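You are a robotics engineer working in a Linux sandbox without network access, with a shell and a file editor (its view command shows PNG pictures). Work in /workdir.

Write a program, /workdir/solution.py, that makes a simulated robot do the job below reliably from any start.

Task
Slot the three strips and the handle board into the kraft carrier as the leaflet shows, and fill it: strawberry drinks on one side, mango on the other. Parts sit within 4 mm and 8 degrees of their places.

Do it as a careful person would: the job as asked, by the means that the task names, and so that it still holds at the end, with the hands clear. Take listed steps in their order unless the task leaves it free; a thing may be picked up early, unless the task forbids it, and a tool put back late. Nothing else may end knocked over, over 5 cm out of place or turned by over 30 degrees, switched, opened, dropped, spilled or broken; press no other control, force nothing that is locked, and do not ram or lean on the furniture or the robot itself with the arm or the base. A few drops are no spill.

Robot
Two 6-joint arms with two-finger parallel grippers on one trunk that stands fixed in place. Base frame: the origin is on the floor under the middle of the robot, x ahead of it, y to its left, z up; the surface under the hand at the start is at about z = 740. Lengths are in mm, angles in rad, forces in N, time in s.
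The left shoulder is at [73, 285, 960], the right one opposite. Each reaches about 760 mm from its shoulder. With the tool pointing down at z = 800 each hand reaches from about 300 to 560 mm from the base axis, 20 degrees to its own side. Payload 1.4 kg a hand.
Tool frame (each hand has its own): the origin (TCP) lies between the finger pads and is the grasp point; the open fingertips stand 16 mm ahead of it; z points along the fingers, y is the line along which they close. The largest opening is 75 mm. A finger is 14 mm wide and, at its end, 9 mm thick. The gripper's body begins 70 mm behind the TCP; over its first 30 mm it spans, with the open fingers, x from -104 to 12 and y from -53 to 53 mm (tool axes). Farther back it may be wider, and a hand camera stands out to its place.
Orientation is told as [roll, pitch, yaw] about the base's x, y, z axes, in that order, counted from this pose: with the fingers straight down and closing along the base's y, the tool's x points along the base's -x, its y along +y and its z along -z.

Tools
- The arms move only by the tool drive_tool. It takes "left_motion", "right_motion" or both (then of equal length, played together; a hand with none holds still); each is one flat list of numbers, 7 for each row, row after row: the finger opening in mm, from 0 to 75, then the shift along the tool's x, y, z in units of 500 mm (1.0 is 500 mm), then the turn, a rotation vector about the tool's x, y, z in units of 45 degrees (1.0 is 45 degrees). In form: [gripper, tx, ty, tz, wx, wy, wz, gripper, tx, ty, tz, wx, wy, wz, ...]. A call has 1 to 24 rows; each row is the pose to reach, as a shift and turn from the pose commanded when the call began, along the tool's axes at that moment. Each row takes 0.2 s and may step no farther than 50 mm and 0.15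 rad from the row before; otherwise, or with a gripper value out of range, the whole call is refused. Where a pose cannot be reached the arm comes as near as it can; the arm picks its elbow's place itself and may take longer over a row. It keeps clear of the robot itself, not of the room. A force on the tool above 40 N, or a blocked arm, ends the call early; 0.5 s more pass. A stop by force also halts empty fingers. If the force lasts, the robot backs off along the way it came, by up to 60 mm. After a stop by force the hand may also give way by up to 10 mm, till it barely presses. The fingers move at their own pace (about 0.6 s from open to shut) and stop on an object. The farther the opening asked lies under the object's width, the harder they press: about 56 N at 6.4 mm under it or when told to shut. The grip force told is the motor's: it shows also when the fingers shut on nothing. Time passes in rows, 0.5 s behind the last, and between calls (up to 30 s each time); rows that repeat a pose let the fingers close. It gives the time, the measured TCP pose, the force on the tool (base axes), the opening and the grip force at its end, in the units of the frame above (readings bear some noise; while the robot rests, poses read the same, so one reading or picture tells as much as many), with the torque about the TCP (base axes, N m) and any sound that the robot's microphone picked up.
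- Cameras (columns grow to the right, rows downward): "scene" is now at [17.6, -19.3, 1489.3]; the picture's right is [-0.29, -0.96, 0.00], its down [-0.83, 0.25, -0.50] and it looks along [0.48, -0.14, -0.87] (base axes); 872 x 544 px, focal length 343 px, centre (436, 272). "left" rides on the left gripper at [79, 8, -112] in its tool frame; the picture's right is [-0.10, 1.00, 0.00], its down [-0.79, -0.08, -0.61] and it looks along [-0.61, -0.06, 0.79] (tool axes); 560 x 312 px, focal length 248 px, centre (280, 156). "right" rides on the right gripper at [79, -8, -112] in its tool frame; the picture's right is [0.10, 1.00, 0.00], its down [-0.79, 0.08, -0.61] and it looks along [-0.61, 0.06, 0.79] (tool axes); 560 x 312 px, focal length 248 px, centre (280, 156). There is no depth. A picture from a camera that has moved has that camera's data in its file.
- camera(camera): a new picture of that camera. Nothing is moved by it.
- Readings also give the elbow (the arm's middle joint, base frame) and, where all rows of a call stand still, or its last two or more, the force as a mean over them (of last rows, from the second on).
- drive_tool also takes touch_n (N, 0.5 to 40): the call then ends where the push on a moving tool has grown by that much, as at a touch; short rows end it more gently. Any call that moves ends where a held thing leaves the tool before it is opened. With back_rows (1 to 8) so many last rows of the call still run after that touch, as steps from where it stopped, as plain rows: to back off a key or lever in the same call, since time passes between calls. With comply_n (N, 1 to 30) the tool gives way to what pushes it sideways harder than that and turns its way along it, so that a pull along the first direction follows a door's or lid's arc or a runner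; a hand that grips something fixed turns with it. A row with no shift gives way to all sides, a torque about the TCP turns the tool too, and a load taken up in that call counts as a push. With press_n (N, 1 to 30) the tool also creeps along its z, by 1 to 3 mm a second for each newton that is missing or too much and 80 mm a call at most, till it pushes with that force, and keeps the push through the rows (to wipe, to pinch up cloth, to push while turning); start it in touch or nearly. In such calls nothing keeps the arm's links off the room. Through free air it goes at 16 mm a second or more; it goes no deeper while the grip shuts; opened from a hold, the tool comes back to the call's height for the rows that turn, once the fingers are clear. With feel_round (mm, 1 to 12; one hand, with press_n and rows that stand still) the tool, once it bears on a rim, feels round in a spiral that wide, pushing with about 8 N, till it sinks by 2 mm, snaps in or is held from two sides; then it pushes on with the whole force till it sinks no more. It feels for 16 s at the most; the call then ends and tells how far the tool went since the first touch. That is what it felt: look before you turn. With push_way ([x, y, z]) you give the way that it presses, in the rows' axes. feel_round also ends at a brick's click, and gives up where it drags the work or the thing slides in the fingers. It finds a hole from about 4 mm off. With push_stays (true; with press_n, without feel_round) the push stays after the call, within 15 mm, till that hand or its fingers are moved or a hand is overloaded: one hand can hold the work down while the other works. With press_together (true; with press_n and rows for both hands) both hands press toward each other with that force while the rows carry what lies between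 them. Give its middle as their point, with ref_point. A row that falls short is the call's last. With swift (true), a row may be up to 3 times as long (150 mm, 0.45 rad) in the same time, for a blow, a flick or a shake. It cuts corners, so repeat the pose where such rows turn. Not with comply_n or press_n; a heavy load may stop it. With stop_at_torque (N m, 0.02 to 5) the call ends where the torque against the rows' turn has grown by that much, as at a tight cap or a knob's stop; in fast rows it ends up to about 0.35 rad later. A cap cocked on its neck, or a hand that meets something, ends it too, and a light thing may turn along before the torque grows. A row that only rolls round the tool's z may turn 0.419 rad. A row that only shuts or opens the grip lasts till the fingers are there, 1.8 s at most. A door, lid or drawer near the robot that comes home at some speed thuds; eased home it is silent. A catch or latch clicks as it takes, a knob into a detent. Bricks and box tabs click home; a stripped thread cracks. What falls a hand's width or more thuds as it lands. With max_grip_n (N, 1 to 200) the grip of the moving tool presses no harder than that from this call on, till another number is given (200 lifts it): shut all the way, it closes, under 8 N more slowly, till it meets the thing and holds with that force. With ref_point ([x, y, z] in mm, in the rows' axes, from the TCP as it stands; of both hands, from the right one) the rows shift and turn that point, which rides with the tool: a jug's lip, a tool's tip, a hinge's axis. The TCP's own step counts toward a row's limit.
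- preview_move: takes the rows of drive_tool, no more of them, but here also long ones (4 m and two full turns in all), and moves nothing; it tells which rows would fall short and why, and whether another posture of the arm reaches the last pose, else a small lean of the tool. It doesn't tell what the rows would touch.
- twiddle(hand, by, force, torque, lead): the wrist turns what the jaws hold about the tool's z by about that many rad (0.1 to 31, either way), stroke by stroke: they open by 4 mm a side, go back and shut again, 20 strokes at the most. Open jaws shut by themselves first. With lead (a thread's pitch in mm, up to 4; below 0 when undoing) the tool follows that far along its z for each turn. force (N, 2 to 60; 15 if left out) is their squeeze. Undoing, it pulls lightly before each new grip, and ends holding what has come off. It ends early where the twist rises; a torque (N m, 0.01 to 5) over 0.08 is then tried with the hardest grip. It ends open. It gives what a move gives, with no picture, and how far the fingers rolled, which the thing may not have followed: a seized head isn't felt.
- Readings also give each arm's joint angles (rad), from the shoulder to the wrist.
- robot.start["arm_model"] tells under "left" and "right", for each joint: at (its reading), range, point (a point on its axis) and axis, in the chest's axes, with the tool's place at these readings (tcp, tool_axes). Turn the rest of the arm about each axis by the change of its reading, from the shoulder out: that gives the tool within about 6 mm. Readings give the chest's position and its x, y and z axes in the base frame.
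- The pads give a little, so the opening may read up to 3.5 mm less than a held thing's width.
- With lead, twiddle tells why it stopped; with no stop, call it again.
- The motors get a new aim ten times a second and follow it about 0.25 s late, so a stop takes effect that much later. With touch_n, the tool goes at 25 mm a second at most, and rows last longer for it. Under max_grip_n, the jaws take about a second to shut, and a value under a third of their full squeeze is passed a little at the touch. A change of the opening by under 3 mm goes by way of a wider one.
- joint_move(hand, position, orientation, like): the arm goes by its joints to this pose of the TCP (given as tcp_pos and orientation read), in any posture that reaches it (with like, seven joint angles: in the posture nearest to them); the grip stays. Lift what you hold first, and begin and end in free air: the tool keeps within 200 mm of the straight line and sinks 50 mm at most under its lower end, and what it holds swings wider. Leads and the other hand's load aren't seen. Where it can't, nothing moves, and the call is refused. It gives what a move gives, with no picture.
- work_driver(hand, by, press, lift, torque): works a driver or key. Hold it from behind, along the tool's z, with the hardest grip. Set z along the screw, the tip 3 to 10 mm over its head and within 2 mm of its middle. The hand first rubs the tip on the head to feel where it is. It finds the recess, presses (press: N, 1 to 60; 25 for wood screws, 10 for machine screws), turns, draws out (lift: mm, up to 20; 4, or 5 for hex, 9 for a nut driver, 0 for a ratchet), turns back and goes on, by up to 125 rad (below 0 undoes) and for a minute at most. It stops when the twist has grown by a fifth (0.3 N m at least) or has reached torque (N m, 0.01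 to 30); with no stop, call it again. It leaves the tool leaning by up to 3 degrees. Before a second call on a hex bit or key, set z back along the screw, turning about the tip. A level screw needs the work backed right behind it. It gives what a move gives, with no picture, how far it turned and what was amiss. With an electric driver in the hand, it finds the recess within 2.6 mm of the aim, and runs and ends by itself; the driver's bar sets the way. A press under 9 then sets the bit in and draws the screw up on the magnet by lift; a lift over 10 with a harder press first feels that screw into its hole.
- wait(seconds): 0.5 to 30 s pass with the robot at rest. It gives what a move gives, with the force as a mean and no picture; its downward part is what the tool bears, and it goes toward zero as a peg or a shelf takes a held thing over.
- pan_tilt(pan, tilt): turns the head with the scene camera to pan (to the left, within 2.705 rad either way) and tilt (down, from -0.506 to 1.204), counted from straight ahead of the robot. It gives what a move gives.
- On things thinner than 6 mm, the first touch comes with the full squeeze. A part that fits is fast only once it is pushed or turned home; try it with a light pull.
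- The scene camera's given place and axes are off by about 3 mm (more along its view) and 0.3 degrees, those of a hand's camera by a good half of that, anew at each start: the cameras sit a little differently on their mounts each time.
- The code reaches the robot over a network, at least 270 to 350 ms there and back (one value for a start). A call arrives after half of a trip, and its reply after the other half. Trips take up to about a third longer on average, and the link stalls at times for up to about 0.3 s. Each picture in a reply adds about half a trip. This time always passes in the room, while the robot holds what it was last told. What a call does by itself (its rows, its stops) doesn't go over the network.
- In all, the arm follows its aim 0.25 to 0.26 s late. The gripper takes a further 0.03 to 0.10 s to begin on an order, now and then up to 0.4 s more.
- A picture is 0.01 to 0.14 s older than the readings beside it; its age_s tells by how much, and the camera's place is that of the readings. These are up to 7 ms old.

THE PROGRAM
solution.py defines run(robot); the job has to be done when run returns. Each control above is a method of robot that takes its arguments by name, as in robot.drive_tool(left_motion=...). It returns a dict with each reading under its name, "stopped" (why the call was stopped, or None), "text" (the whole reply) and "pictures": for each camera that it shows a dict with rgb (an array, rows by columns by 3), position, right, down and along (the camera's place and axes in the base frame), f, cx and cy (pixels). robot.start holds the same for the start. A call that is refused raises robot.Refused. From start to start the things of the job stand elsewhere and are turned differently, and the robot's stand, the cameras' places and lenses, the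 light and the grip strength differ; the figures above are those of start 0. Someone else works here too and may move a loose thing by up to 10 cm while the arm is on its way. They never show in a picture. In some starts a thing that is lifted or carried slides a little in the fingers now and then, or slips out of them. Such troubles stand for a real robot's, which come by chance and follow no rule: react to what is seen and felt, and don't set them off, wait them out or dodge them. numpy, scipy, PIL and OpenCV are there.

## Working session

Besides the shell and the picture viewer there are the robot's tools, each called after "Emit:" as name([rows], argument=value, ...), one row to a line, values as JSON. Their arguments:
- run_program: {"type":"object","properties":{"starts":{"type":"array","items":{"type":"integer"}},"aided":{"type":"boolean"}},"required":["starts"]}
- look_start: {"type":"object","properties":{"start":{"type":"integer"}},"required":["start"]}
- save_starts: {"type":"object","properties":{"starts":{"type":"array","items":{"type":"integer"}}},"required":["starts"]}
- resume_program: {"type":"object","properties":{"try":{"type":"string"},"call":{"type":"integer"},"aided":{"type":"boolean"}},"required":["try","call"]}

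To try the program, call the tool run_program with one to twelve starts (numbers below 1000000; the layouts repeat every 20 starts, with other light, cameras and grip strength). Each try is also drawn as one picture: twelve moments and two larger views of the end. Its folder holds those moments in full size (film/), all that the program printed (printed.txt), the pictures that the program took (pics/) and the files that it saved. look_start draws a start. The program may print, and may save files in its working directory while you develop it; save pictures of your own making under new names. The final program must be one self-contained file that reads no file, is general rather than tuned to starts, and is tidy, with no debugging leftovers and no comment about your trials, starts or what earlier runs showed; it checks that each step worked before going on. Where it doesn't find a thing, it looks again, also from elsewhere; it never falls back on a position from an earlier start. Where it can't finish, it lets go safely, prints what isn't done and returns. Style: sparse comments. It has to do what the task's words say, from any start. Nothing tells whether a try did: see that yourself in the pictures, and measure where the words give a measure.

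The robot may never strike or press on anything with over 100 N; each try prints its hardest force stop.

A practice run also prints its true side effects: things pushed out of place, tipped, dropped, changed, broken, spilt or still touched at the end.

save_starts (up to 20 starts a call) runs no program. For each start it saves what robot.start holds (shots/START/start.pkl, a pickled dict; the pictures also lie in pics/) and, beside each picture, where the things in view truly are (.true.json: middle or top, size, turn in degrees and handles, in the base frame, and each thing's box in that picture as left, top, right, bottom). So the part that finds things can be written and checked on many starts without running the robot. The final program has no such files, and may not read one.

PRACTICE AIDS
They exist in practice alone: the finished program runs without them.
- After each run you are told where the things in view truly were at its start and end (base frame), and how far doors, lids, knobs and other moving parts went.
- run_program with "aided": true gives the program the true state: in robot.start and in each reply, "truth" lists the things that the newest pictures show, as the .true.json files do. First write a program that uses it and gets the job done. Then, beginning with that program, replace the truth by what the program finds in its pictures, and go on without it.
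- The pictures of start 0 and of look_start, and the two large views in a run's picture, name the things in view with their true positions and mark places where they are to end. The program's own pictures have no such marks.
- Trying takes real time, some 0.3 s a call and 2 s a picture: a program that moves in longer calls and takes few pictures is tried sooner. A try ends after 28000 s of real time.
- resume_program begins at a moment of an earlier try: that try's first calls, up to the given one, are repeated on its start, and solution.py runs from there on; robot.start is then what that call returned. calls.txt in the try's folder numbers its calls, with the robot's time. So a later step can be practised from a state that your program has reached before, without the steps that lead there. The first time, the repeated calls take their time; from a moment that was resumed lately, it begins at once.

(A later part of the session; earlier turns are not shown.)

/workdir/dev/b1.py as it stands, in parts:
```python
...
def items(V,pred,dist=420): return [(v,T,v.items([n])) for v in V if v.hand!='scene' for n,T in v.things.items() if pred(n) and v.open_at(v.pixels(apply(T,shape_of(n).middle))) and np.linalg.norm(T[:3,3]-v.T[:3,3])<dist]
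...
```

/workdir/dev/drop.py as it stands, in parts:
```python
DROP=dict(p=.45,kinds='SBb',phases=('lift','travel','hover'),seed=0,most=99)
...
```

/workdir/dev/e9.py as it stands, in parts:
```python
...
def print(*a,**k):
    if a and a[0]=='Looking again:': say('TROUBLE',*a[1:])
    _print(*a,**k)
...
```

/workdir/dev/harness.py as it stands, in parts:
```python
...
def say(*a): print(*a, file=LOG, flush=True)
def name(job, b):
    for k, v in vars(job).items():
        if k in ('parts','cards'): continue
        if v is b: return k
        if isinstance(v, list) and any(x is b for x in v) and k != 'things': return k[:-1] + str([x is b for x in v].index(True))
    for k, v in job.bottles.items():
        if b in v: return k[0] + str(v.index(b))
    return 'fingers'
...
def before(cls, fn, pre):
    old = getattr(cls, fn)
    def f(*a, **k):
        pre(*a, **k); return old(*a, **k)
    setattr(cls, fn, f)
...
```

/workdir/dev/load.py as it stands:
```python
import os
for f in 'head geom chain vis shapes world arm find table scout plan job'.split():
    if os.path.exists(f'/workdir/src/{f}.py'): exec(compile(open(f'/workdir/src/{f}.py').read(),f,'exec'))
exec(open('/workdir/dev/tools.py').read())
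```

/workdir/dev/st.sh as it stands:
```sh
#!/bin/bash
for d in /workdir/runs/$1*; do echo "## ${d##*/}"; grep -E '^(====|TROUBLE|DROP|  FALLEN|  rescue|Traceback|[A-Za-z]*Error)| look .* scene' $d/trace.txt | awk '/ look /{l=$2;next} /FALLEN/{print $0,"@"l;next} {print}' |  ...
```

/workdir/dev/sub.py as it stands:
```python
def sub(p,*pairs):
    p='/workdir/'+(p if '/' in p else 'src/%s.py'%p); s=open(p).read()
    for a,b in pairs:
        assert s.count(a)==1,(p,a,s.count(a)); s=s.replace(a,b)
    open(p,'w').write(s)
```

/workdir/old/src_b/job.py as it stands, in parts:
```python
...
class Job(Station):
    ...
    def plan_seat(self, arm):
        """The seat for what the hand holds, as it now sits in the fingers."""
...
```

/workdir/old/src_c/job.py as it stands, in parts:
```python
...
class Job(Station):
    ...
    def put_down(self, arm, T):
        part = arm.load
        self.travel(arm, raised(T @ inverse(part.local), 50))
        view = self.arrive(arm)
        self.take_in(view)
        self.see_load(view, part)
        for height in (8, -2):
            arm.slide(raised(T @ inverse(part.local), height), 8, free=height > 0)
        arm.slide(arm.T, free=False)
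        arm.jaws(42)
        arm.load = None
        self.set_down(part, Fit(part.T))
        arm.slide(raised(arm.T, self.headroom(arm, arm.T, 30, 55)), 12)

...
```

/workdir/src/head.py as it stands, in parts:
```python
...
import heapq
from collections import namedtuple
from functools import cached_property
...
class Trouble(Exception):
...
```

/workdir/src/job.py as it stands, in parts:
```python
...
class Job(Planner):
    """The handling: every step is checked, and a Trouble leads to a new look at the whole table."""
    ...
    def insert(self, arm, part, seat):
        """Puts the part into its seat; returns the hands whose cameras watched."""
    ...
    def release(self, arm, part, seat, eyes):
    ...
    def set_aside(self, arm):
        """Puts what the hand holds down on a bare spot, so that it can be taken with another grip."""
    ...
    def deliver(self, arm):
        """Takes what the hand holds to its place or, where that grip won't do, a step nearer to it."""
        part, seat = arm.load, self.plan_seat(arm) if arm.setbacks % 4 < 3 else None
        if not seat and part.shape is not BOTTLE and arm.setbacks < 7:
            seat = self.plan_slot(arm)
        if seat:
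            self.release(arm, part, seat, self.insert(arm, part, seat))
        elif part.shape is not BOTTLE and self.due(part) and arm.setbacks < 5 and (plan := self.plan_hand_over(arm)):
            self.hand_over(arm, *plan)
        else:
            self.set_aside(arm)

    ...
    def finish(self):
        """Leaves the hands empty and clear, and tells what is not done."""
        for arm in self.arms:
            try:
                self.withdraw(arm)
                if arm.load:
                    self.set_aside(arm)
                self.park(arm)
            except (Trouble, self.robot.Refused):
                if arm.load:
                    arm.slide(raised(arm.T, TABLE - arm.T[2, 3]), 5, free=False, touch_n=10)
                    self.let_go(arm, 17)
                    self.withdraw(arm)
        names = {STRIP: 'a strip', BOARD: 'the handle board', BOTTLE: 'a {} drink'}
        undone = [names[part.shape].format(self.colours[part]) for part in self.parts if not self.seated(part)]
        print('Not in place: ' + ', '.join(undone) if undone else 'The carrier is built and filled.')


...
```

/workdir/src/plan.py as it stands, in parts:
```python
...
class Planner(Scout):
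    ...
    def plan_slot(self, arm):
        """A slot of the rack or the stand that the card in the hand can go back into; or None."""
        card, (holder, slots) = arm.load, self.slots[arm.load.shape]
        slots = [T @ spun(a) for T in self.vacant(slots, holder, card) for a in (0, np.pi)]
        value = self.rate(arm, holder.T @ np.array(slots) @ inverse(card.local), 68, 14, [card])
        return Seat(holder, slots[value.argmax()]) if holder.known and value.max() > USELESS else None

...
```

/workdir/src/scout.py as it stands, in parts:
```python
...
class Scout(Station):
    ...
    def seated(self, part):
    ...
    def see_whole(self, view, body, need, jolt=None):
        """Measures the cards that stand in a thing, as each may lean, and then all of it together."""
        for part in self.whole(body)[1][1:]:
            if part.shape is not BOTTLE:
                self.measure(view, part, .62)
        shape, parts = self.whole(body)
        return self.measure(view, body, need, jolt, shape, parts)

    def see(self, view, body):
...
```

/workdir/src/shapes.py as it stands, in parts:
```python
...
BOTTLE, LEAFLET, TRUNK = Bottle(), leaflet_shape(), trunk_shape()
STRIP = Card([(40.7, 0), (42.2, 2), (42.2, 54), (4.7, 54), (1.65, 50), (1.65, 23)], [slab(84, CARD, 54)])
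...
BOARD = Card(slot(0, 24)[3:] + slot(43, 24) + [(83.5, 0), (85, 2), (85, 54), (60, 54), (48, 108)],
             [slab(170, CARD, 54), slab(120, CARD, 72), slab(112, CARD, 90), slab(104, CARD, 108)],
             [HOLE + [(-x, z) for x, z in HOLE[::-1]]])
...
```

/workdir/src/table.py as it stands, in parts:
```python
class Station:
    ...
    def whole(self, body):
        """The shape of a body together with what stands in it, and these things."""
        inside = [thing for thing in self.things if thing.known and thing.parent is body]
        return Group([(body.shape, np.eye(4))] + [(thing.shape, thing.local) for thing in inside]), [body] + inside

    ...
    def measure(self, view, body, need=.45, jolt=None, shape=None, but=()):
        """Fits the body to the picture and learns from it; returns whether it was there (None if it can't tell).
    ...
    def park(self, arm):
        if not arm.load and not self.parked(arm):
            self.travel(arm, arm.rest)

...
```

```bash
cd /workdir; dev/st.sh 050
```

```text
## 050_start64
PICK strip0 r; INSERT strip0 r; DROP (('travel'), 0.4271559929255263) 5 14
TROUBLE a part slipped out of the fingers
 FALLEN STRIP card 1 [336.8 0.6 756.4] axis [-1. -0.1 0. ] 0.90/40 truth off 9 cpu 2 @6
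 FALLEN STRIP card 2 [342.5 0.7 749.4] axis [-1. -0. -0.] 0.84/77 truth off 11 cpu 4 @6
PICK strip1 r; INSERT strip1 r; DROP (('hover'), 0.43914801216787114) 2 5
TROUBLE a part slipped out of the fingers
 FALLEN STRIP card 1 [391.1 -79.4 795.7] axis [-0.7 -0.7 0. ] 0.89/40 truth off 12 cpu 2 @12
 FALLEN STRIP card 2 [393. -81.1 794.2] axis [-0.7 -0.7 0. ] 0.87/95 truth off 12 cpu 4 @12
 rescue 7.8 right [-21.1 12.4 27. ]
PICK strip1 r; HANDOVER strip1 right [407.2 14. 919.8]
INSERT strip1 l; PICK strip2 l; INSERT strip2 l;  rescue 5.3 right [-16.7 10.6 27. ]
PICK strip0 r; HANDOVER strip0 right [314.6 38.3 973.5]
INSERT strip0 l; BACK
PICK strip0 r; INSERT strip0 r; PICK board r; INSERT board r; 
## 050_start66
PICK strip0 l; INSERT strip0 l; PICK strip1 l; INSERT strip1 l; DROP (('travel'), 0.5761093462361242) 12 22
TROUBLE a part slipped out of the fingers
 FALLEN STRIP card 1 [309.1 112.2 801.4] axis [ 0.1 0.5 -0.8] 0.61/25 truth off 8 cpu 2 @15
 FALLEN STRIP card 2 [310.8 114.8 793.2] axis [-0.6 0.2 0.8] 0.69/71 truth off 4 cpu 4 @15
 rescue 13.3 right [-21.7 0. 51.5]
PICK strip1 r; INSERT strip1 r; BACK
PICK strip1 l; INSERT strip1 l; PICK strip2 l; INSERT strip2 l; DROP (('travel'), 0.9107640599442163) 21 24
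TROUBLE a part slipped out of the fingers
 FALLEN STRIP card 1 [296.9 36.4 784.2] axis [-1. 0. -0.] 0.79/28 truth off 7 cpu 2 @40
 FALLEN STRIP card 2 [300.9 36.8 776.3] axis [-1. 0. -0.] 0.67/69 truth off 6 cpu 4 @40
 rescue 3.0 left [-38.8 2.3 33.8]
PICK strip2 l; HANDOVER strip2 left [ 402.4 113.6 1001.1]
TROUBLE a part has turned in the fingers
STANDBY strip2 left
HANDOVER strip2 left [392.6 64.4 922.8]
INSERT strip2 r; TROUBLE a part has turned in the fingers
STANDBY strip2 right
INSERT strip2 r; TROUBLE a thing is not where it was
STANDBY strip2 right
INSERT strip2 r; TROUBLE a thing is not where it was
STANDBY strip2 right
ASIDE strip2 right
 FALLEN STRIP card 1 [ 365.2 -286.9 747.2] axis [-0.3 1. -0. ] 0.62/37 truth off 15 cpu 2 @75
 FALLEN STRIP card 2 [ 380.9 -266. 749.7] axis [-0.9 -0.1 0.3] 0.75/77 truth off 3 cpu 4 @75
 rescue -94.9 right [-10.8 1.6 51.3]
TROUBLE the next part is not to be seen, or out of reach
 rescue -95.1 left [ 8.9 1.3 51.4]
TROUBLE the next part is not to be seen, or out of reach
 rescue -95.8 right [16.9 1.3 51.4]
TROUBLE the next part is not to be seen, or out of reach

## 050_start67
PICK strip0 l; INSERT strip0 l; PICK strip1 l; INSERT strip1 l; DROP (('travel'), 0.7745402823196016) 16 21
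TROUBLE a part slipped out of the fingers
 FALLEN STRIP card 1 [300.9 79.8 786.4] axis [-1. 0. -0.1] 0.73/17 truth off 61 cpu 2 @15
 FALLEN STRIP card 2 [321.1 -6.6 795. ] axis [-0.6 -0. 0.8] 0.63/67 truth off 5 cpu 4 @15
 FALLEN STRIP card 3 [320. -5.3 795.6] axis [-0.6 -0. 0.8] 0.69/99 truth off 7 cpu 7 @15
 rescue 13.1 left [20.5 0. 51.5]
PICK strip1 l; INSERT strip1 l; BACK
PICK strip1 l; INSERT strip1 l; PICK strip2 l; INSERT strip2 l; PICK board l; INSERT board l; DROP (('hover'), 0.7597656157749119) 3 5
TROUBLE a part slipped out of the fingers
 FALLEN BOARD card 1 [311.1 -7.8 836.3] axis [-0. 0.1 1. ] 0.70/76 truth off 16 cpu 3 @49
 FALLEN BOARD card 2 [315.7 -7.6 825.1] axis [0. 0.1 1. ] 0.75/203 truth off 9 cpu 6 @49
PICK board r; INSERT board r; 
## 050_start69
PICK strip0 l; INSERT strip0 l; DROP (('hover'), 0.38159446978372075) 1 5
TROUBLE a part slipped out of the fingers
 FALLEN STRIP card 1 [374.8 49.7 789.7] axis [1. 0.1 0.1] 0.76/22 truth off 10 cpu 2 @7
 FALLEN STRIP card 2 [367.6 48.3 800.4] axis [0.4 0. 0.9] 0.73/87 truth off 7 cpu 4 @7
 rescue 14.2 left [-27.8 0. 51.5]
PICK strip0 l; INSERT strip0 l; PICK strip1 l; INSERT strip1 l; PICK strip2 l; INSERT strip2 l; DROP (('travel'), 0.3532675040676114) 8 23
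TROUBLE a part slipped out of the fingers
 FALLEN STRIP card 1 [410.2 122.4 751.5] axis [0.2 0.9 0.3] 0.90/29 truth off 9 cpu 2 @30
 FALLEN STRIP card 2 [409.8 122.1 751.1] axis [0.2 0.9 0.3] 0.78/68 truth off 9 cpu 4 @30
 rescue -97.9 right [-20.6 1.6 51.3]
TROUBLE the next part is not to be seen, or out of reach
 rescue -97.7 left [-27.3 1.6 51.3]
TROUBLE the next part is not to be seen, or out of reach
 rescue -97.0 left [-9.7 1.6 51.3]
TROUBLE the next part is not to be seen, or out of reach
 rescue -96.4 right [-18.6 1.7 51.3]
TROUBLE the next part is not to be seen, or out of reach
 rescue -96.8 left [11.1 1.7 51.3]
TROUBLE the next part is not to be seen, or out of reach
 rescue -96.9 right [-18.9 1.9 51.2]
TROUBLE the next part is not to be seen, or out of reach
 rescue -95.6 right [-25.6 2.1 51.1]
TROUBLE the next part is not to be seen, or out of reach
```

View /workdir/runs/050_start66/film.png

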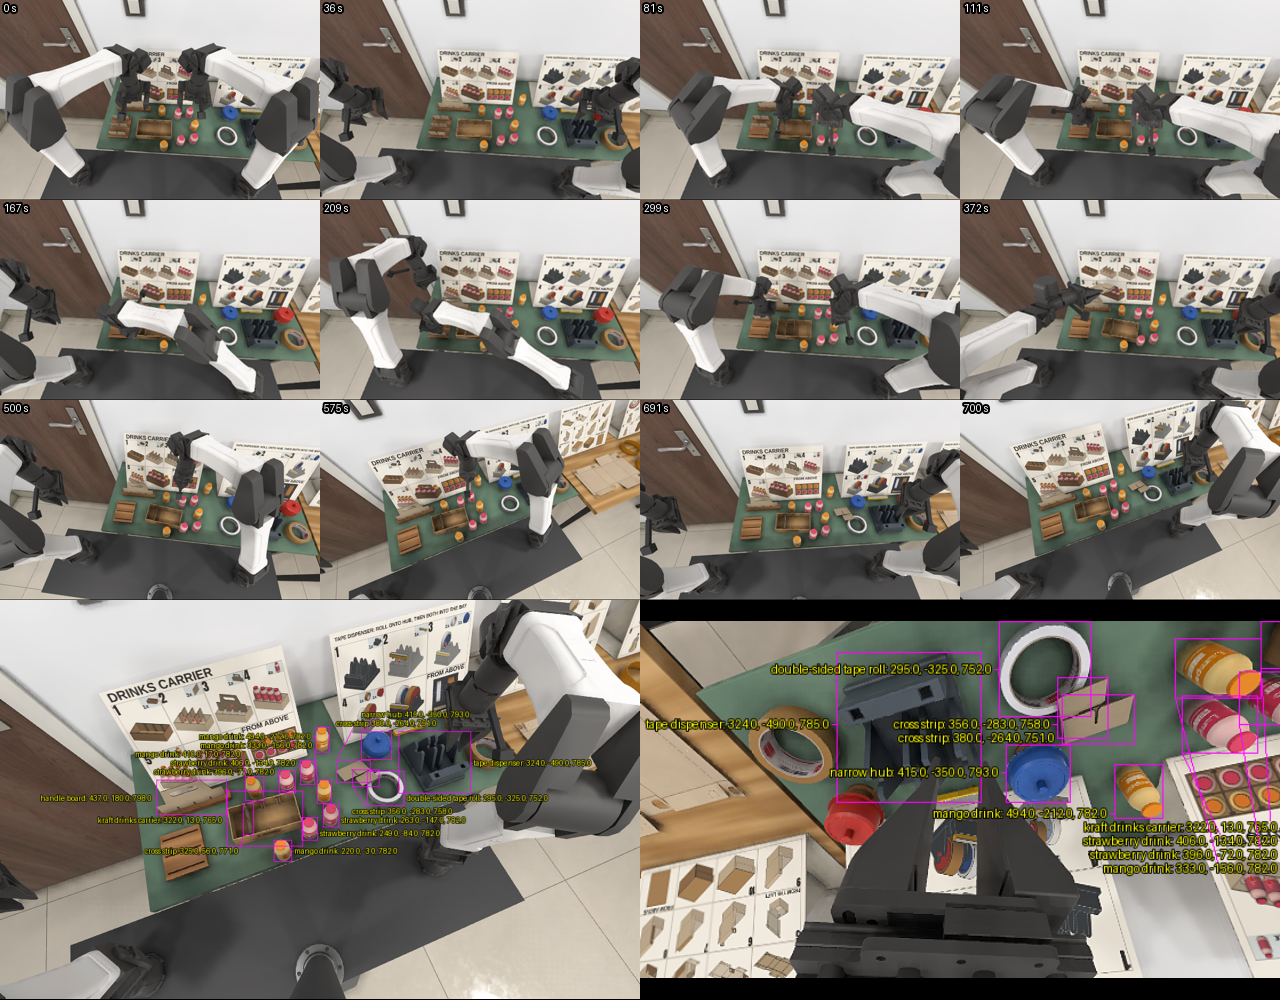

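```bash
cd /workdir && python - <<'E'
import glob,collections
tot=collections.Counter(); picks=collections.Counter(); runs=0
for f in sorted(glob.glob('runs/*/trace.txt')):
    L=open(f).read().split('\n'); last=None; inj=False; n=0
    for l in L:
        if l.startswith('==== PICK'):
            last=l.split()[2]; inj=False; picks['card' if last[:2] in('st','bo') else 'bottle']+=1; n+=1
        if l.startswith('DROP'): inj=True
        if l.startswith('TROUBLE') and 'slipped' in l and not inj and last:
            k='card' if last[:2] in('st','bo') else 'bottle'; tot[k]+=1; print(f.split('/')[1],last,end='; ')
print(); print(tot,picks)
E
```

```text
013_start6 strip0; 015_start9 m1; 020_start15 strip2; 023_start21 s0; 023_start25 s1; 023_start26 m2; 035_start38 s0; 035_start38 m0; 039_start46 m3; 041_start56 strip2; 042_start79 m0; 042_start79 m0; 044_start68 m1; 045_start61 s0; 046_start62 s2; 047_start62 m1; 
Counter({'bottle': 13, 'card': 3}) Counter({'bottle': 475, 'card': 351})
```

```bash
cd /workdir && cat dev/ov2.py; grep -n "look\|CHECKPOINT" runs/050_start69/trace.txt | sed -n '44,60p'
```

```text
exec(open('/workdir/dev/load.py').read())
sc=float(sys.argv[1]); ims=[]; cache={}
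for a in sys.argv[2:]:
    run,st,i=a.split(':'); k='runs/%03d_start%s'%(int(run),st); P=cache.get(k) or cache.setdefault(k,pics('/workdir/'+k))
    v=view_of(P[int(i.rstrip('r'))]); im=overlay(v,[] if a.endswith('r') else v.items(),sc*560/v.size[0] if v.hand=='scene' else sc,1.4,not a.endswith('r')); cv2.putText(im,a,(5,25),0,.8,(255,255,0),2); ims.append(im)
mont(ims,'/workdir/tmp/a.png',2 if len(ims)>1 and sc<2.2 else 1,1)
305:CHECKPOINT 109 cpu 71
308:CHECKPOINT 109 cpu 72
313: look 32 scene call 115
326: look 33 right call 117
338: look 34 left call 121
344:CHECKPOINT 121 cpu 82
347:CHECKPOINT 121 cpu 83
351: look 35 scene call 127
364:CHECKPOINT 127 cpu 88
367:CHECKPOINT 127 cpu 89
370: look 36 scene call 131
383:CHECKPOINT 131 cpu 93
386:CHECKPOINT 131 cpu 94
389: look 37 scene call 135
402: look 38 right call 137
412: look 39 left call 140
426:CHECKPOINT 140 cpu 104
```

```bash
cd /workdir && python - <<'E'
import glob,re
rows=[]
for f in sorted(glob.glob('runs/0[3-5]*/trace.txt')):
    L=open(f).read().split('\n')
    for k,l in enumerate(L):
        m=re.match(r'\s+(strip\d|board) FAIL ([\d.]+)/(\d+)',l)
        if m:
            nxt=[x for x in L[k+1:k+6] if re.match(r'\s+(carrier|rack|stand) ',x)]
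            look=[x for x in L[:k] if x.startswith(' look')][-1]
            if nxt: rows.append((float(m[2]),int(m[3]),m[1],f.split('/')[1],look.strip(),nxt[0].strip()[:28]))
rows=[r for r in rows if r[0]<.33 and ' ok' in r[5]]
for r in sorted(rows): print(*r)
E
```

```text
0.06 40 strip1 050_start66 look 61 right call 200 carrier ok 0.59/219 0.60/222
0.07 14 strip1 047_start62 look 104 left call 335 carrier ok 0.19/258 0.67/268
0.12 37 strip1 036_start39 look 16 right call 180 carrier ok 0.73/357 [-0.00 -
0.16 22 strip1 050_start66 look 63 right call 210 carrier ok 0.66/166 0.68/169
0.17 34 strip1 050_start66 look 72 left call 243 carrier ok 0.71/260 [0.11 0.
0.18 33 strip1 036_start39 look 17 left call 183 carrier ok 0.76/294 [0.09 0.
0.19 37 strip1 050_start66 look 53 left call 179 carrier ok 0.75/279 [0.22 0.
0.21 48 strip1 050_start66 look 76 right call 262 carrier ok 0.68/320 0.68/320
0.21 52 strip1 050_start66 look 71 right call 241 carrier ok 0.69/305 [-0.46 0
0.22 46 strip1 050_start66 look 41 left call 147 carrier ok 0.71/317 [0.45 0.
0.24 30 strip1 048_start64 look 25 left call 95 carrier ok 0.67/198 0.67/198
0.25 53 board 046_start76 look 118 right call 376 carrier ok 0.19/159 0.72/82 
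0.26 15 strip1 050_start66 look 68 right call 227 carrier ok 0.71/148 0.71/148
0.27 16 strip2 041_start57 look 92 left call 297 carrier ok 0.54/340 0.56/335
0.27 20 strip1 041_start57 look 43 right call 137 carrier ok 0.68/158 0.69/156
0.28 24 strip2 041_start54 look 97 right call 318 carrier ok 0.52/396 0.56/398
0.29 28 strip0 042_start79 look 25 right call 78 carrier ok 0.63/170 0.76/172
0.3 18 strip1 041_start57 look 92 left call 297 carrier ok 0.54/340 0.56/335
0.3 26 strip2 047_start62 look 70 right call 225 carrier ok 0.59/305 0.59/305
0.3 40 strip1 050_start66 look 64 left call 213 carrier ok 0.57/246 0.57/245
0.31 15 strip1 035_start36 look 30 right call 102 carrier ok 0.61/98 0.61/98 [
0.31 34 strip2 041_start53 look 36 right call 124 carrier ok 0.60/196 0.63/185
0.31 36 strip1 047_start62 look 32 right call 101 carrier ok 0.57/201 0.57/201
0.32 14 strip1 047_start62 look 41 right call 130 carrier ok 0.58/158 0.58/159
0.32 17 strip0 047_start62 look 104 left call 335 carrier ok 0.19/258 0.67/268
0.32 18 strip1 041_start57 look 93 left call 303 carrier ok 0.52/339 0.53/335
0.32 23 strip2 041_start54 look 99 right call 326 carrier ok 0.52/396 0.56/402
0.32 24 strip2 041_start54 look 101 right call 336 carrier ok 0.53/399 0.57/399
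0.32 44 board 046_start76 look 52 right call 160 carrier ok 0.78/211 0.77/211
```

```bash
cd /workdir && dev/st.sh 036_start39 | cut -c1-250 | head -30; grep -n "look 16 right" -B12 -A28 runs/036_start39/trace.txt | cut -c1-120
```

```text
## 036_start39
 rescue 5.4 left [-21.3 11.9 27. ]
PICK strip0 l; TROUBLE a thing is not where it was
 FALLEN STRIP card 1 [ 426.3 -141.8 792.2] axis [0.8 0.1 0.6] 0.96/19 truth off 88 cpu 4 @1
 FALLEN STRIP card 2 [487.1 -94.4 780.3] axis [-0.5 -0.2 0.8] 0.84/53 truth off 66 cpu 6 @1
 rescue 12.4 left [-23.2 0. 51.5]
PICK strip0 l; ASIDE strip0 left
TROUBLE the next part is not to be seen, or out of reach
 FALLEN STRIP card 1 [358.1 -86.2 785.8] axis [ 0.8 -0.3 -0.6] 0.58/19 truth off 15 cpu 2 @8
 FALLEN STRIP card 2 [365.7 -88.5 772.2] axis [-0. -0. 1.] 0.61/44 truth off 6 cpu 5 @8
 rescue 9.5 left [-17.9 -1.9 105.2]
PICK board l; ASIDE board left
TROUBLE the left arm finds no free way to [235. 410. 985.]
ASIDE board left
TROUBLE there is no spot to put a part down on
ASIDE board left
TROUBLE there is no spot to put a part down on
ASIDE board left
TROUBLE there is no spot to put a part down on

193-     carrier ok 0.68/131 [-0.39 0.06 0.09 | 0.0 0.0 0.1]
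194-     rack ok 0.82/39 [0.45 0.20 -0.07 | -0.0 -0.0 -0.1]
195-     stand ok 0.89/34 [0.21 0.33 -0.05 | -0.0 -0.0 -0.1]
196-     s0 ok 0.84/46 [0.01 0.30 -0.10 | 0.0 -0.0 0.0]
197-     s1 ok 0.82/46 [-0.02 0.09 -0.05 | 0.0 -0.0 0.0]
198-     s2 ok 0.78/51 [-0.02 0.11 -0.03 | 0.0 -0.0 -0.0]
199-     s3 ok 0.83/44 [-0.01 -0.10 0.01 | -0.0 -0.0 -0.0]
200-     m0 ok 0.82/47 [-0.06 0.06 -0.05 | -0.0 0.0 0.0]
201-     m1 ok 0.74/46 [-0.04 -0.05 -0.02 | -0.0 0.0 0.0]
202-     m2 ok 0.78/44 [0.02 -0.04 -0.01 | -0.0 -0.0 -0.0]
203-     m3 ok 0.79/39 [0.05 -0.06 0.00 | -0.0 -0.0 -0.0]
204- travel right [425.5   7.5 932.8] yaw -41 tilt 8 miss 5.2
205: look 16 right call 180
206-     fingers ok 0.88/68 [0.04 -0.01 -0.37 | -0.0 -0.0 0.1]
207-     locate ok 0.72/806 [-0.20 -0.59 0.53 | -0.0 -0.0 -0.1]
208-     strip0 ok 0.73/48 0.73/48 [-0.51 -0.25 -1.21 | -2.6 0.1 -0.4]
209-     strip1 FAIL 0.12/37 
210-     strip2 ok 0.71/44 [0.83 0.12 0.25 | 0.1 0.0 0.2]
211-     carrier ok 0.73/357 [-0.00 -0.24 0.68 | -0.2 0.0 -0.1]
212-     stand ok 0.90/68 [-0.17 0.10 -0.08 | -0.0 -0.0 0.1]
213-     s3 ok 0.81/38 [0.38 -0.20 0.22 | -0.1 -0.0 0.1]
214-     m1 ok 0.81/69 [0.24 -0.02 0.15 | -0.0 -0.0 -0.1]
215-     m3 ok 0.78/63 [0.02 0.07 0.06 | -0.0 -0.0 0.0]
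216- travel right [ 235. -410.  985.] yaw -23 tilt 6 miss 1.3
217- travel left [449.7  83.6 975.9] yaw -47 tilt 10 miss 4.3
218- look 17 left call 183
219-     locate ok 0.79/722 [-0.18 0.44 -0.33 | -0.1 -0.0 -0.0]
220-     strip0 ok 0.80/40 0.80/39 [-0.33 0.18 -0.56 | 0.0 0.1 -0.0]
221-     strip1 FAIL 0.18/33 
222-     strip2 ok 0.67/36 [0.16 0.24 0.14 | -0.1 -0.0 -0.0]
223-     carrier ok 0.76/294 [0.09 0.21 -0.19 | 0.0 -0.1 0.0]
224-CHECKPOINT 183 cpu 79
225-==== ASIDE board left
226- travel left [235. 410. 985.] yaw 23 tilt 6 miss 1.0
227- look 18 scene call 185
228-     carrier ok 0.69/132 [-0.03 0.15 0.04 | 0.0 -0.0 0.0]
229-     rack ok 0.82/39 [0.01 0.06 -0.03 | -0.0 0.0 0.0]
230-     stand ok 0.90/34 [0.19 0.28 -0.04 | -0.0 -0.0 -0.0]
231-     s0 ok 0.84/46 [0.00 0.01 0.01 | -0.0 -0.0 0.0]
232-     s1 ok 0.83/46 [0.01 0.02 -0.01 | -0.0 -0.0 0.0]
233-     s2 ok 0.78/51 [-0.00 0.04 -0.01 | -0.0 -0.0 -0.0]
```

```bash
cd /workdir && python - <<'E'
exec(open('dev/sub.py').read())
sub('scout',('''        for part in self.whole(body)[1][1:]:
            if part.shape is not BOTTLE:
                self.measure(view, part, .62)
        shape, parts = self.whole(body)
        return self.measure(view, body, need, jolt, shape, parts)
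''','''        cards = [part for part in self.whole(body)[1][1:] if part.shape is not BOTTLE]
        unseen = [card for card in cards if self.measure(view, card, .62) is False]
        shape, parts = self.whole(body)
        found = self.measure(view, body, need, jolt, shape, parts)
        for card in unseen if found and not self.seated(self.board) else ():
            fit = self.fit(view, card, card.shape, [card])
            if fit.count >= 30 and fit.share < .26:
                card.known = False
                raise Trouble('a card has left its slot')
        return found
'''))
E
cat > dev/cfg.py <<'E'
DROP.update(p=0); MOST=99
def _never(j,a,p,s):
    if j.robot.start['left_tcp_pos'][0]*10%2<1 or p.shape is BOTTLE or 1: raise Trouble('test')
before(Job,'line_up',lambda j,a,p,s,h,e: _never(j,a,p,s))
before(Station,'stand_by',lambda j,a,b: say('==== STANDBY',name(j,a.load),a.hand))
before(Job,'insert',lambda j,a,p,s: s.holder is j.carrier or say('==== BACK'))
before(Job,'finish',lambda j: say('==== FINISH'))
_take=Job.take_stock
def take_stock(j):
    if j.troubles: j.troubles=9; raise Trouble('test')
    _take(j)
Job.take_stock=take_stock
E
dev/mk
```

```text
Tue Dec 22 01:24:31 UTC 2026
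```

Emit:
run_program(starts=[64,70], aided=true)

```text
start 64: the program ran to its end; ended at 114 s after 38 calls; force stops 0; side effects: none; picture: runs/051_start64/film.png
truly, at the start (base frame, mm): kraft drinks carrier middle [369.0, -96.0, 765.0], turned -136.0 degrees; cross strip middle [320.0, 85.0, 771.0], turned -90.0 degrees; cross strip middle [365.0, 85.0, 771.0], turned -90.0 degrees; cross strip middle [410.0, 85.0, 771.0], turned -90.0 degrees; handle board middle [487.0, 30.0, 798.0], turned -90.0 degrees; strawberry drink middle [468.0, -395.0, 782.0], turned -66.0 degrees; strawberry drink middle [414.0, -232.0, 782.0], turned -66.0 degrees; strawberry drink middle [389.0, -301.0, 782.0], turned -155.0 degrees; strawberry drink middle [477.0, -247.0, 782.0], turned 177.0 degrees; mango drink middle [300.0, -315.0, 782.0], turned 97.0 degrees; mango drink middle [302.0, -227.0, 782.0], turned -84.0 degrees; mango drink middle [361.0, -374.0, 782.0], turned 16.0 degrees; mango drink middle [476.0, -312.0, 782.0], turned 0.0 degrees; double-sided tape roll middle [345.0, -475.0, 752.0], turned -90.0 degrees; narrow hub middle [465.0, -500.0, 793.0], turned -90.0 degrees; leaflet middle [625.0, -46.0, 873.0], turned -89.0 degrees
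truly, at the end (base frame, mm): kraft drinks carrier middle [367.0, -96.0, 765.0], turned -137.0 degrees; cross strip middle [399.0, -66.0, 771.0], turned -47.0 degrees; cross strip middle [365.0, 85.0, 771.0], turned -90.0 degrees; cross strip middle [410.0, 85.0, 771.0], turned -90.0 degrees; handle board middle [487.0, 30.0, 798.0], turned -90.0 degrees; strawberry drink middle [468.0, -395.0, 782.0], turned -66.0 degrees; strawberry drink middle [414.0, -232.0, 782.0], turned -66.0 degrees; strawberry drink middle [389.0, -301.0, 782.0], turned -155.0 degrees; strawberry drink middle [477.0, -247.0, 782.0], turned 177.0 degrees; mango drink middle [300.0, -315.0, 782.0], turned 97.0 degrees; mango drink middle [302.0, -227.0, 782.0], turned -84.0 degrees; mango drink middle [361.0, -374.0, 782.0], turned 16.0 degrees; mango drink middle [476.0, -312.0, 782.0], turned 0.0 degrees; leaflet middle [625.0, -46.0, 873.0], turned -89.0 degrees; double-sided tape roll middle [345.0, -475.0, 752.0], turned -90.0 degrees
truly, parts that move: light switch rocker turns from -7 (shut) to 7 (open) degrees: 7 at the start, 7 to 7 on the way, 7 at the end
Looking again: test
Looking again: test
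call 34 stopped: stopped in row 6 (right hand): the force on the tool changed by as much as was asked; the commanded pose now lies on the row's line, as far along as the tool got
Not in place: a strip, a strip, a strip, the handle board, a strawberry drink, a strawberry drink, a strawberry drink, a strawberry drink, a mango drink, a mango drink, a mango drink, a mango drink
seated 0 cpu 25

start 70: the program ran to its end; ended at 101 s after 38 calls; force stops 0; side effects: none; picture: runs/051_start70/film.png
truly, at the start (base frame, mm): kraft drinks carrier middle [314.0, -85.0, 765.0], turned -72.0 degrees; cross strip middle [270.0, 85.0, 771.0], turned -90.0 degrees; cross strip middle [315.0, 85.0, 771.0], turned -90.0 degrees; cross strip middle [360.0, 85.0, 771.0], turned -90.0 degrees; handle board middle [437.0, 30.0, 798.0], turned -90.0 degrees; strawberry drink middle [246.0, -234.0, 782.0], turned 36.0 degrees; strawberry drink middle [342.0, -258.0, 782.0], turned -139.0 degrees; strawberry drink middle [305.0, -354.0, 782.0], turned -122.0 degrees; strawberry drink middle [516.0, -368.0, 782.0], turned 173.0 degrees; mango drink middle [234.0, -347.0, 782.0], turned -122.0 degrees; mango drink middle [430.0, -126.0, 782.0], turned -166.0 degrees; mango drink middle [428.0, -203.0, 782.0], turned -135.0 degrees; mango drink middle [415.0, -323.0, 782.0], turned 7.0 degrees; double-sided tape roll middle [295.0, -475.0, 752.0], turned -90.0 degrees; leaflet middle [571.0, -100.0, 873.0], turned -90.0 degrees; narrow hub middle [415.0, -500.0, 793.0], turned -90.0 degrees
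truly, at the end (base frame, mm): kraft drinks carrier middle [314.0, -85.0, 765.0], turned -72.0 degrees; cross strip middle [296.0, -39.0, 803.0], turned 16.0 degrees; cross strip middle [315.0, 85.0, 771.0], turned -90.0 degrees; cross strip middle [360.0, 85.0, 771.0], turned -90.0 degrees; handle board middle [437.0, 30.0, 798.0], turned -90.0 degrees; strawberry drink middle [246.0, -234.0, 782.0], turned 36.0 degrees; strawberry drink middle [342.0, -258.0, 782.0], turned -139.0 degrees; strawberry drink middle [305.0, -354.0, 782.0], turned -122.0 degrees; strawberry drink middle [516.0, -368.0, 782.0], turned 173.0 degrees; mango drink middle [234.0, -347.0, 782.0], turned -122.0 degrees; mango drink middle [430.0, -126.0, 782.0], turned -166.0 degrees; mango drink middle [428.0, -203.0, 782.0], turned -135.0 degrees; mango drink middle [415.0, -323.0, 782.0], turned 7.0 degrees; double-sided tape roll middle [295.0, -475.0, 752.0], turned -90.0 degrees; leaflet middle [571.0, -100.0, 873.0], turned -90.0 degrees; narrow hub middle [415.0, -500.0, 793.0], turned -90.0 degrees
Looking again: test
Looking again: test
call 31 stopped: stopped in row 21 (left hand): the force on the tool changed by as much as was asked; the commanded pose now lies on the row's line, as far along as the tool got
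Not in place: a strip, a strip, a strip, the handle board, a strawberry drink, a strawberry drink, a strawberry drink, a strawberry drink, a mango drink, a mango drink, a mango drink, a mango drink
seated 0 cpu 23
```

```bash
cd /workdir && python - <<'E'
exec(open('dev/sub.py').read())
sub('head',('from collections import namedtuple','from collections import Counter, namedtuple'))
sub('job',('''        if not seat and part.shape is not BOTTLE and arm.setbacks < 7:
            seat = self.plan_slot(arm)
        if seat:
            self.release(arm, part, seat, self.insert(arm, part, seat))
        elif''','''        if seat := seat or arm.setbacks < 7 and self.plan_slot(arm):
            self.release(arm, part, seat, self.insert(arm, part, seat))
        elif'''),
('''                if arm.load:
                    self.set_aside(arm)
                self.park(arm)
''','''                if arm.load and (slot := self.plan_slot(arm)):
                    self.release(arm, arm.load, slot, self.insert(arm, arm.load, slot))
                elif arm.load:
                    self.set_aside(arm)
                self.park(arm)
'''),
('''        names = {STRIP: 'a strip', BOARD: 'the handle board', BOTTLE: 'a {} drink'}
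        undone = [names[part.shape].format(self.colours[part]) for part in self.parts if not self.seated(part)]
        print('Not in place: ' + ', '.join(undone) if undone else 'The carrier is built and filled.')
''','''        names = {STRIP: 'strip', BOARD: 'handle board', BOTTLE: '{} drink'}
        undone = Counter(names[part.shape].format(self.colours[part]) for part in self.parts if not self.seated(part))
        listed = ', '.join(f'{count} x {name}' for name, count in undone.items())
        print(f'Not in place: {listed}' if undone else 'The carrier is built and filled.')
'''),
('''        part, seat = arm.load, self.plan_seat(arm) if arm.setbacks % 4 < 3 else None
        if seat := seat or arm.setbacks < 7 and self.plan_slot(arm):
''','''        part = arm.load
        seat = arm.setbacks % 4 < 3 and self.plan_seat(arm) or arm.setbacks < 7 and self.plan_slot(arm)
        if seat:
'''))
sub('plan',('''        """A slot of the rack or the stand that the card in the hand can go back into; or None."""
''','''        """A slot of the rack or the stand that a card in the hand can go back into; or None."""
        if arm.load.shape is BOTTLE:
            return None
'''))
E
sed -n '/def deliver/,/def advance/p;/def finish/,$p' src/job.py
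cat > dev/cfg.py <<'E'
DROP.update(p=0); MOST=99
def _never(j,a,p,s):
    if s.holder is j.carrier: raise Trouble('test')
before(Job,'line_up',lambda j,a,p,s,h,e: _never(j,a,p,s))
before(Station,'stand_by',lambda j,a,b: say('==== STANDBY',name(j,a.load),a.hand))
before(Job,'insert',lambda j,a,p,s: s.holder is j.carrier or say('==== BACK'))
before(Job,'finish',lambda j: say('==== FINISH'))
_take=Job.take_stock
def take_stock(j):
    if j.troubles: j.troubles=9; raise Trouble('test')
    _take(j)
Job.take_stock=take_stock
E
dev/mk
```

```text
    def deliver(self, arm):
        """Takes what the hand holds to its place or, where that grip won't do, a step nearer to it."""
        part = arm.load
        seat = arm.setbacks % 4 < 3 and self.plan_seat(arm) or arm.setbacks < 7 and self.plan_slot(arm)
        if seat:
            self.release(arm, part, seat, self.insert(arm, part, seat))
        elif part.shape is not BOTTLE and self.due(part) and arm.setbacks < 5 and (plan := self.plan_hand_over(arm)):
            self.hand_over(arm, *plan)
        else:
            self.set_aside(arm)

    def advance(self):
    def finish(self):
        """Leaves the hands empty and clear, and tells what is not done."""
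        for arm in self.arms:
            try:
                self.withdraw(arm)
                if arm.load and (slot := self.plan_slot(arm)):
                    self.release(arm, arm.load, slot, self.insert(arm, arm.load, slot))
                elif arm.load:
                    self.set_aside(arm)
                self.park(arm)
            except (Trouble, self.robot.Refused):
                if arm.load:
                    arm.slide(raised(arm.T, TABLE - arm.T[2, 3]), 5, free=False, touch_n=10)
                    self.let_go(arm, 17)
                    self.withdraw(arm)
        names = {STRIP: 'strip', BOARD: 'handle board', BOTTLE: '{} drink'}
        undone = Counter(names[part.shape].format(self.colours[part]) for part in self.parts if not self.seated(part))
        listed = ', '.join(f'{count} x {name}' for name, count in undone.items())
        print(f'Not in place: {listed}' if undone else 'The carrier is built and filled.')


def run(robot):
    job = Job(robot)
    try:
        job.work()
    finally:
        job.finish()
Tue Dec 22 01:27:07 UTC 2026
```

Emit:
run_program(starts=[64,70], aided=true)

```text
start 64: the program ran to its end; ended at 140 s after 54 calls; force stops 0; side effects: none; picture: runs/052_start64/film.png
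truly, at the start (base frame, mm): kraft drinks carrier middle [369.0, -96.0, 765.0], turned -136.0 degrees; cross strip middle [320.0, 85.0, 771.0], turned -90.0 degrees; cross strip middle [365.0, 85.0, 771.0], turned -90.0 degrees; cross strip middle [410.0, 85.0, 771.0], turned -90.0 degrees; handle board middle [487.0, 30.0, 798.0], turned -90.0 degrees; strawberry drink middle [468.0, -395.0, 782.0], turned -66.0 degrees; strawberry drink middle [414.0, -232.0, 782.0], turned -66.0 degrees; strawberry drink middle [389.0, -301.0, 782.0], turned -155.0 degrees; strawberry drink middle [477.0, -247.0, 782.0], turned 177.0 degrees; mango drink middle [300.0, -315.0, 782.0], turned 97.0 degrees; mango drink middle [302.0, -227.0, 782.0], turned -84.0 degrees; mango drink middle [361.0, -374.0, 782.0], turned 16.0 degrees; mango drink middle [476.0, -312.0, 782.0], turned 0.0 degrees; double-sided tape roll middle [345.0, -475.0, 752.0], turned -90.0 degrees; narrow hub middle [465.0, -500.0, 793.0], turned -90.0 degrees; leaflet middle [625.0, -46.0, 873.0], turned -89.0 degrees
truly, at the end (base frame, mm): kraft drinks carrier middle [369.0, -96.0, 765.0], turned -136.0 degrees; cross strip middle [320.0, 83.0, 771.0], turned -90.0 degrees; cross strip middle [365.0, 85.0, 771.0], turned -90.0 degrees; cross strip middle [410.0, 85.0, 771.0], turned -90.0 degrees; handle board middle [487.0, 30.0, 798.0], turned -90.0 degrees; strawberry drink middle [468.0, -395.0, 782.0], turned -66.0 degrees; strawberry drink middle [414.0, -232.0, 782.0], turned -66.0 degrees; strawberry drink middle [389.0, -301.0, 782.0], turned -155.0 degrees; strawberry drink middle [477.0, -247.0, 782.0], turned 177.0 degrees; mango drink middle [300.0, -315.0, 782.0], turned 97.0 degrees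; mango drink middle [302.0, -227.0, 782.0], turned -84.0 degrees; mango drink middle [361.0, -374.0, 782.0], turned 16.0 degrees; mango drink middle [476.0, -312.0, 782.0], turned 0.0 degrees; double-sided tape roll middle [345.0, -475.0, 752.0], turned -90.0 degrees; leaflet middle [625.0, -46.0, 873.0], turned -89.0 degrees; door lever middle [757.0, 412.0, 1021.0], turned to -0.0 degrees (shut 0.0, open 40.0)
truly, parts that move: light switch rocker turns from -7 (shut) to 7 (open) degrees: 7 at the start, 7 to 7 on the way, 7 at the end; door lever turns from 0 (shut) to 40 (open) degrees: -0 at the start, -0 to -0 on the way, -0 at the end
Looking again: test
Looking again: test
Not in place: 3 x strip, 1 x handle board, 4 x strawberry drink, 4 x mango drink
seated 0 cpu 28

start 70: the program ran to its end; ended at 128 s after 52 calls; force stops 0; side effects: none; picture: runs/052_start70/film.png
truly, at the start (base frame, mm): kraft drinks carrier middle [314.0, -85.0, 765.0], turned -72.0 degrees; cross strip middle [270.0, 85.0, 771.0], turned -90.0 degrees; cross strip middle [315.0, 85.0, 771.0], turned -90.0 degrees; cross strip middle [360.0, 85.0, 771.0], turned -90.0 degrees; handle board middle [437.0, 30.0, 798.0], turned -90.0 degrees; strawberry drink middle [246.0, -234.0, 782.0], turned 36.0 degrees; strawberry drink middle [342.0, -258.0, 782.0], turned -139.0 degrees; strawberry drink middle [305.0, -354.0, 782.0], turned -122.0 degrees; strawberry drink middle [516.0, -368.0, 782.0], turned 173.0 degrees; mango drink middle [234.0, -347.0, 782.0], turned -122.0 degrees; mango drink middle [430.0, -126.0, 782.0], turned -166.0 degrees; mango drink middle [428.0, -203.0, 782.0], turned -135.0 degrees; mango drink middle [415.0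, -323.0, 782.0], turned 7.0 degrees; double-sided tape roll middle [295.0, -475.0, 752.0], turned -90.0 degrees; leaflet middle [571.0, -100.0, 873.0], turned -90.0 degrees; narrow hub middle [415.0, -500.0, 793.0], turned -90.0 degrees
truly, at the end (base frame, mm): kraft drinks carrier middle [314.0, -85.0, 765.0], turned -72.0 degrees; cross strip middle [270.0, 86.0, 771.0], turned -90.0 degrees; cross strip middle [315.0, 85.0, 771.0], turned -90.0 degrees; cross strip middle [360.0, 85.0, 771.0], turned -90.0 degrees; handle board middle [437.0, 30.0, 798.0], turned -90.0 degrees; strawberry drink middle [246.0, -234.0, 782.0], turned 36.0 degrees; strawberry drink middle [342.0, -258.0, 782.0], turned -139.0 degrees; strawberry drink middle [305.0, -354.0, 782.0], turned -122.0 degrees; strawberry drink middle [516.0, -368.0, 782.0], turned 173.0 degrees; mango drink middle [234.0, -347.0, 782.0], turned -122.0 degrees; mango drink middle [430.0, -126.0, 782.0], turned -166.0 degrees; mango drink middle [428.0, -203.0, 782.0], turned -135.0 degrees; mango drink middle [415.0, -323.0, 782.0], turned 7.0 degrees; double-sided tape roll middle [295.0, -475.0, 752.0], turned -90.0 degrees; narrow hub middle [415.0, -500.0, 793.0], turned -90.0 degrees; tape dispenser middle [324.0, -640.0, 785.0], turned -90.0 degrees
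truly, parts that move: light switch rocker turns from -7 (shut) to 7 (open) degrees: 7 at the start, 7 to 7 on the way, 7 at the end
Looking again: test
Looking again: test
Not in place: 3 x strip, 1 x handle board, 4 x strawberry drink, 4 x mango drink
seated 0 cpu 28
```

```bash
cd /workdir && cp -r src old/src_l && cat > dev/cfg.py <<'E'
DROP.update(p=0); MOST=9
before(Station,'stand_by',lambda j,a,b: say('==== STANDBY',name(j,a.load),a.hand))
before(Job,'insert',lambda j,a,p,s: s.holder is j.carrier or say('==== BACK'))
E
dev/mk
```

```text
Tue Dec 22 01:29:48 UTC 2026
```

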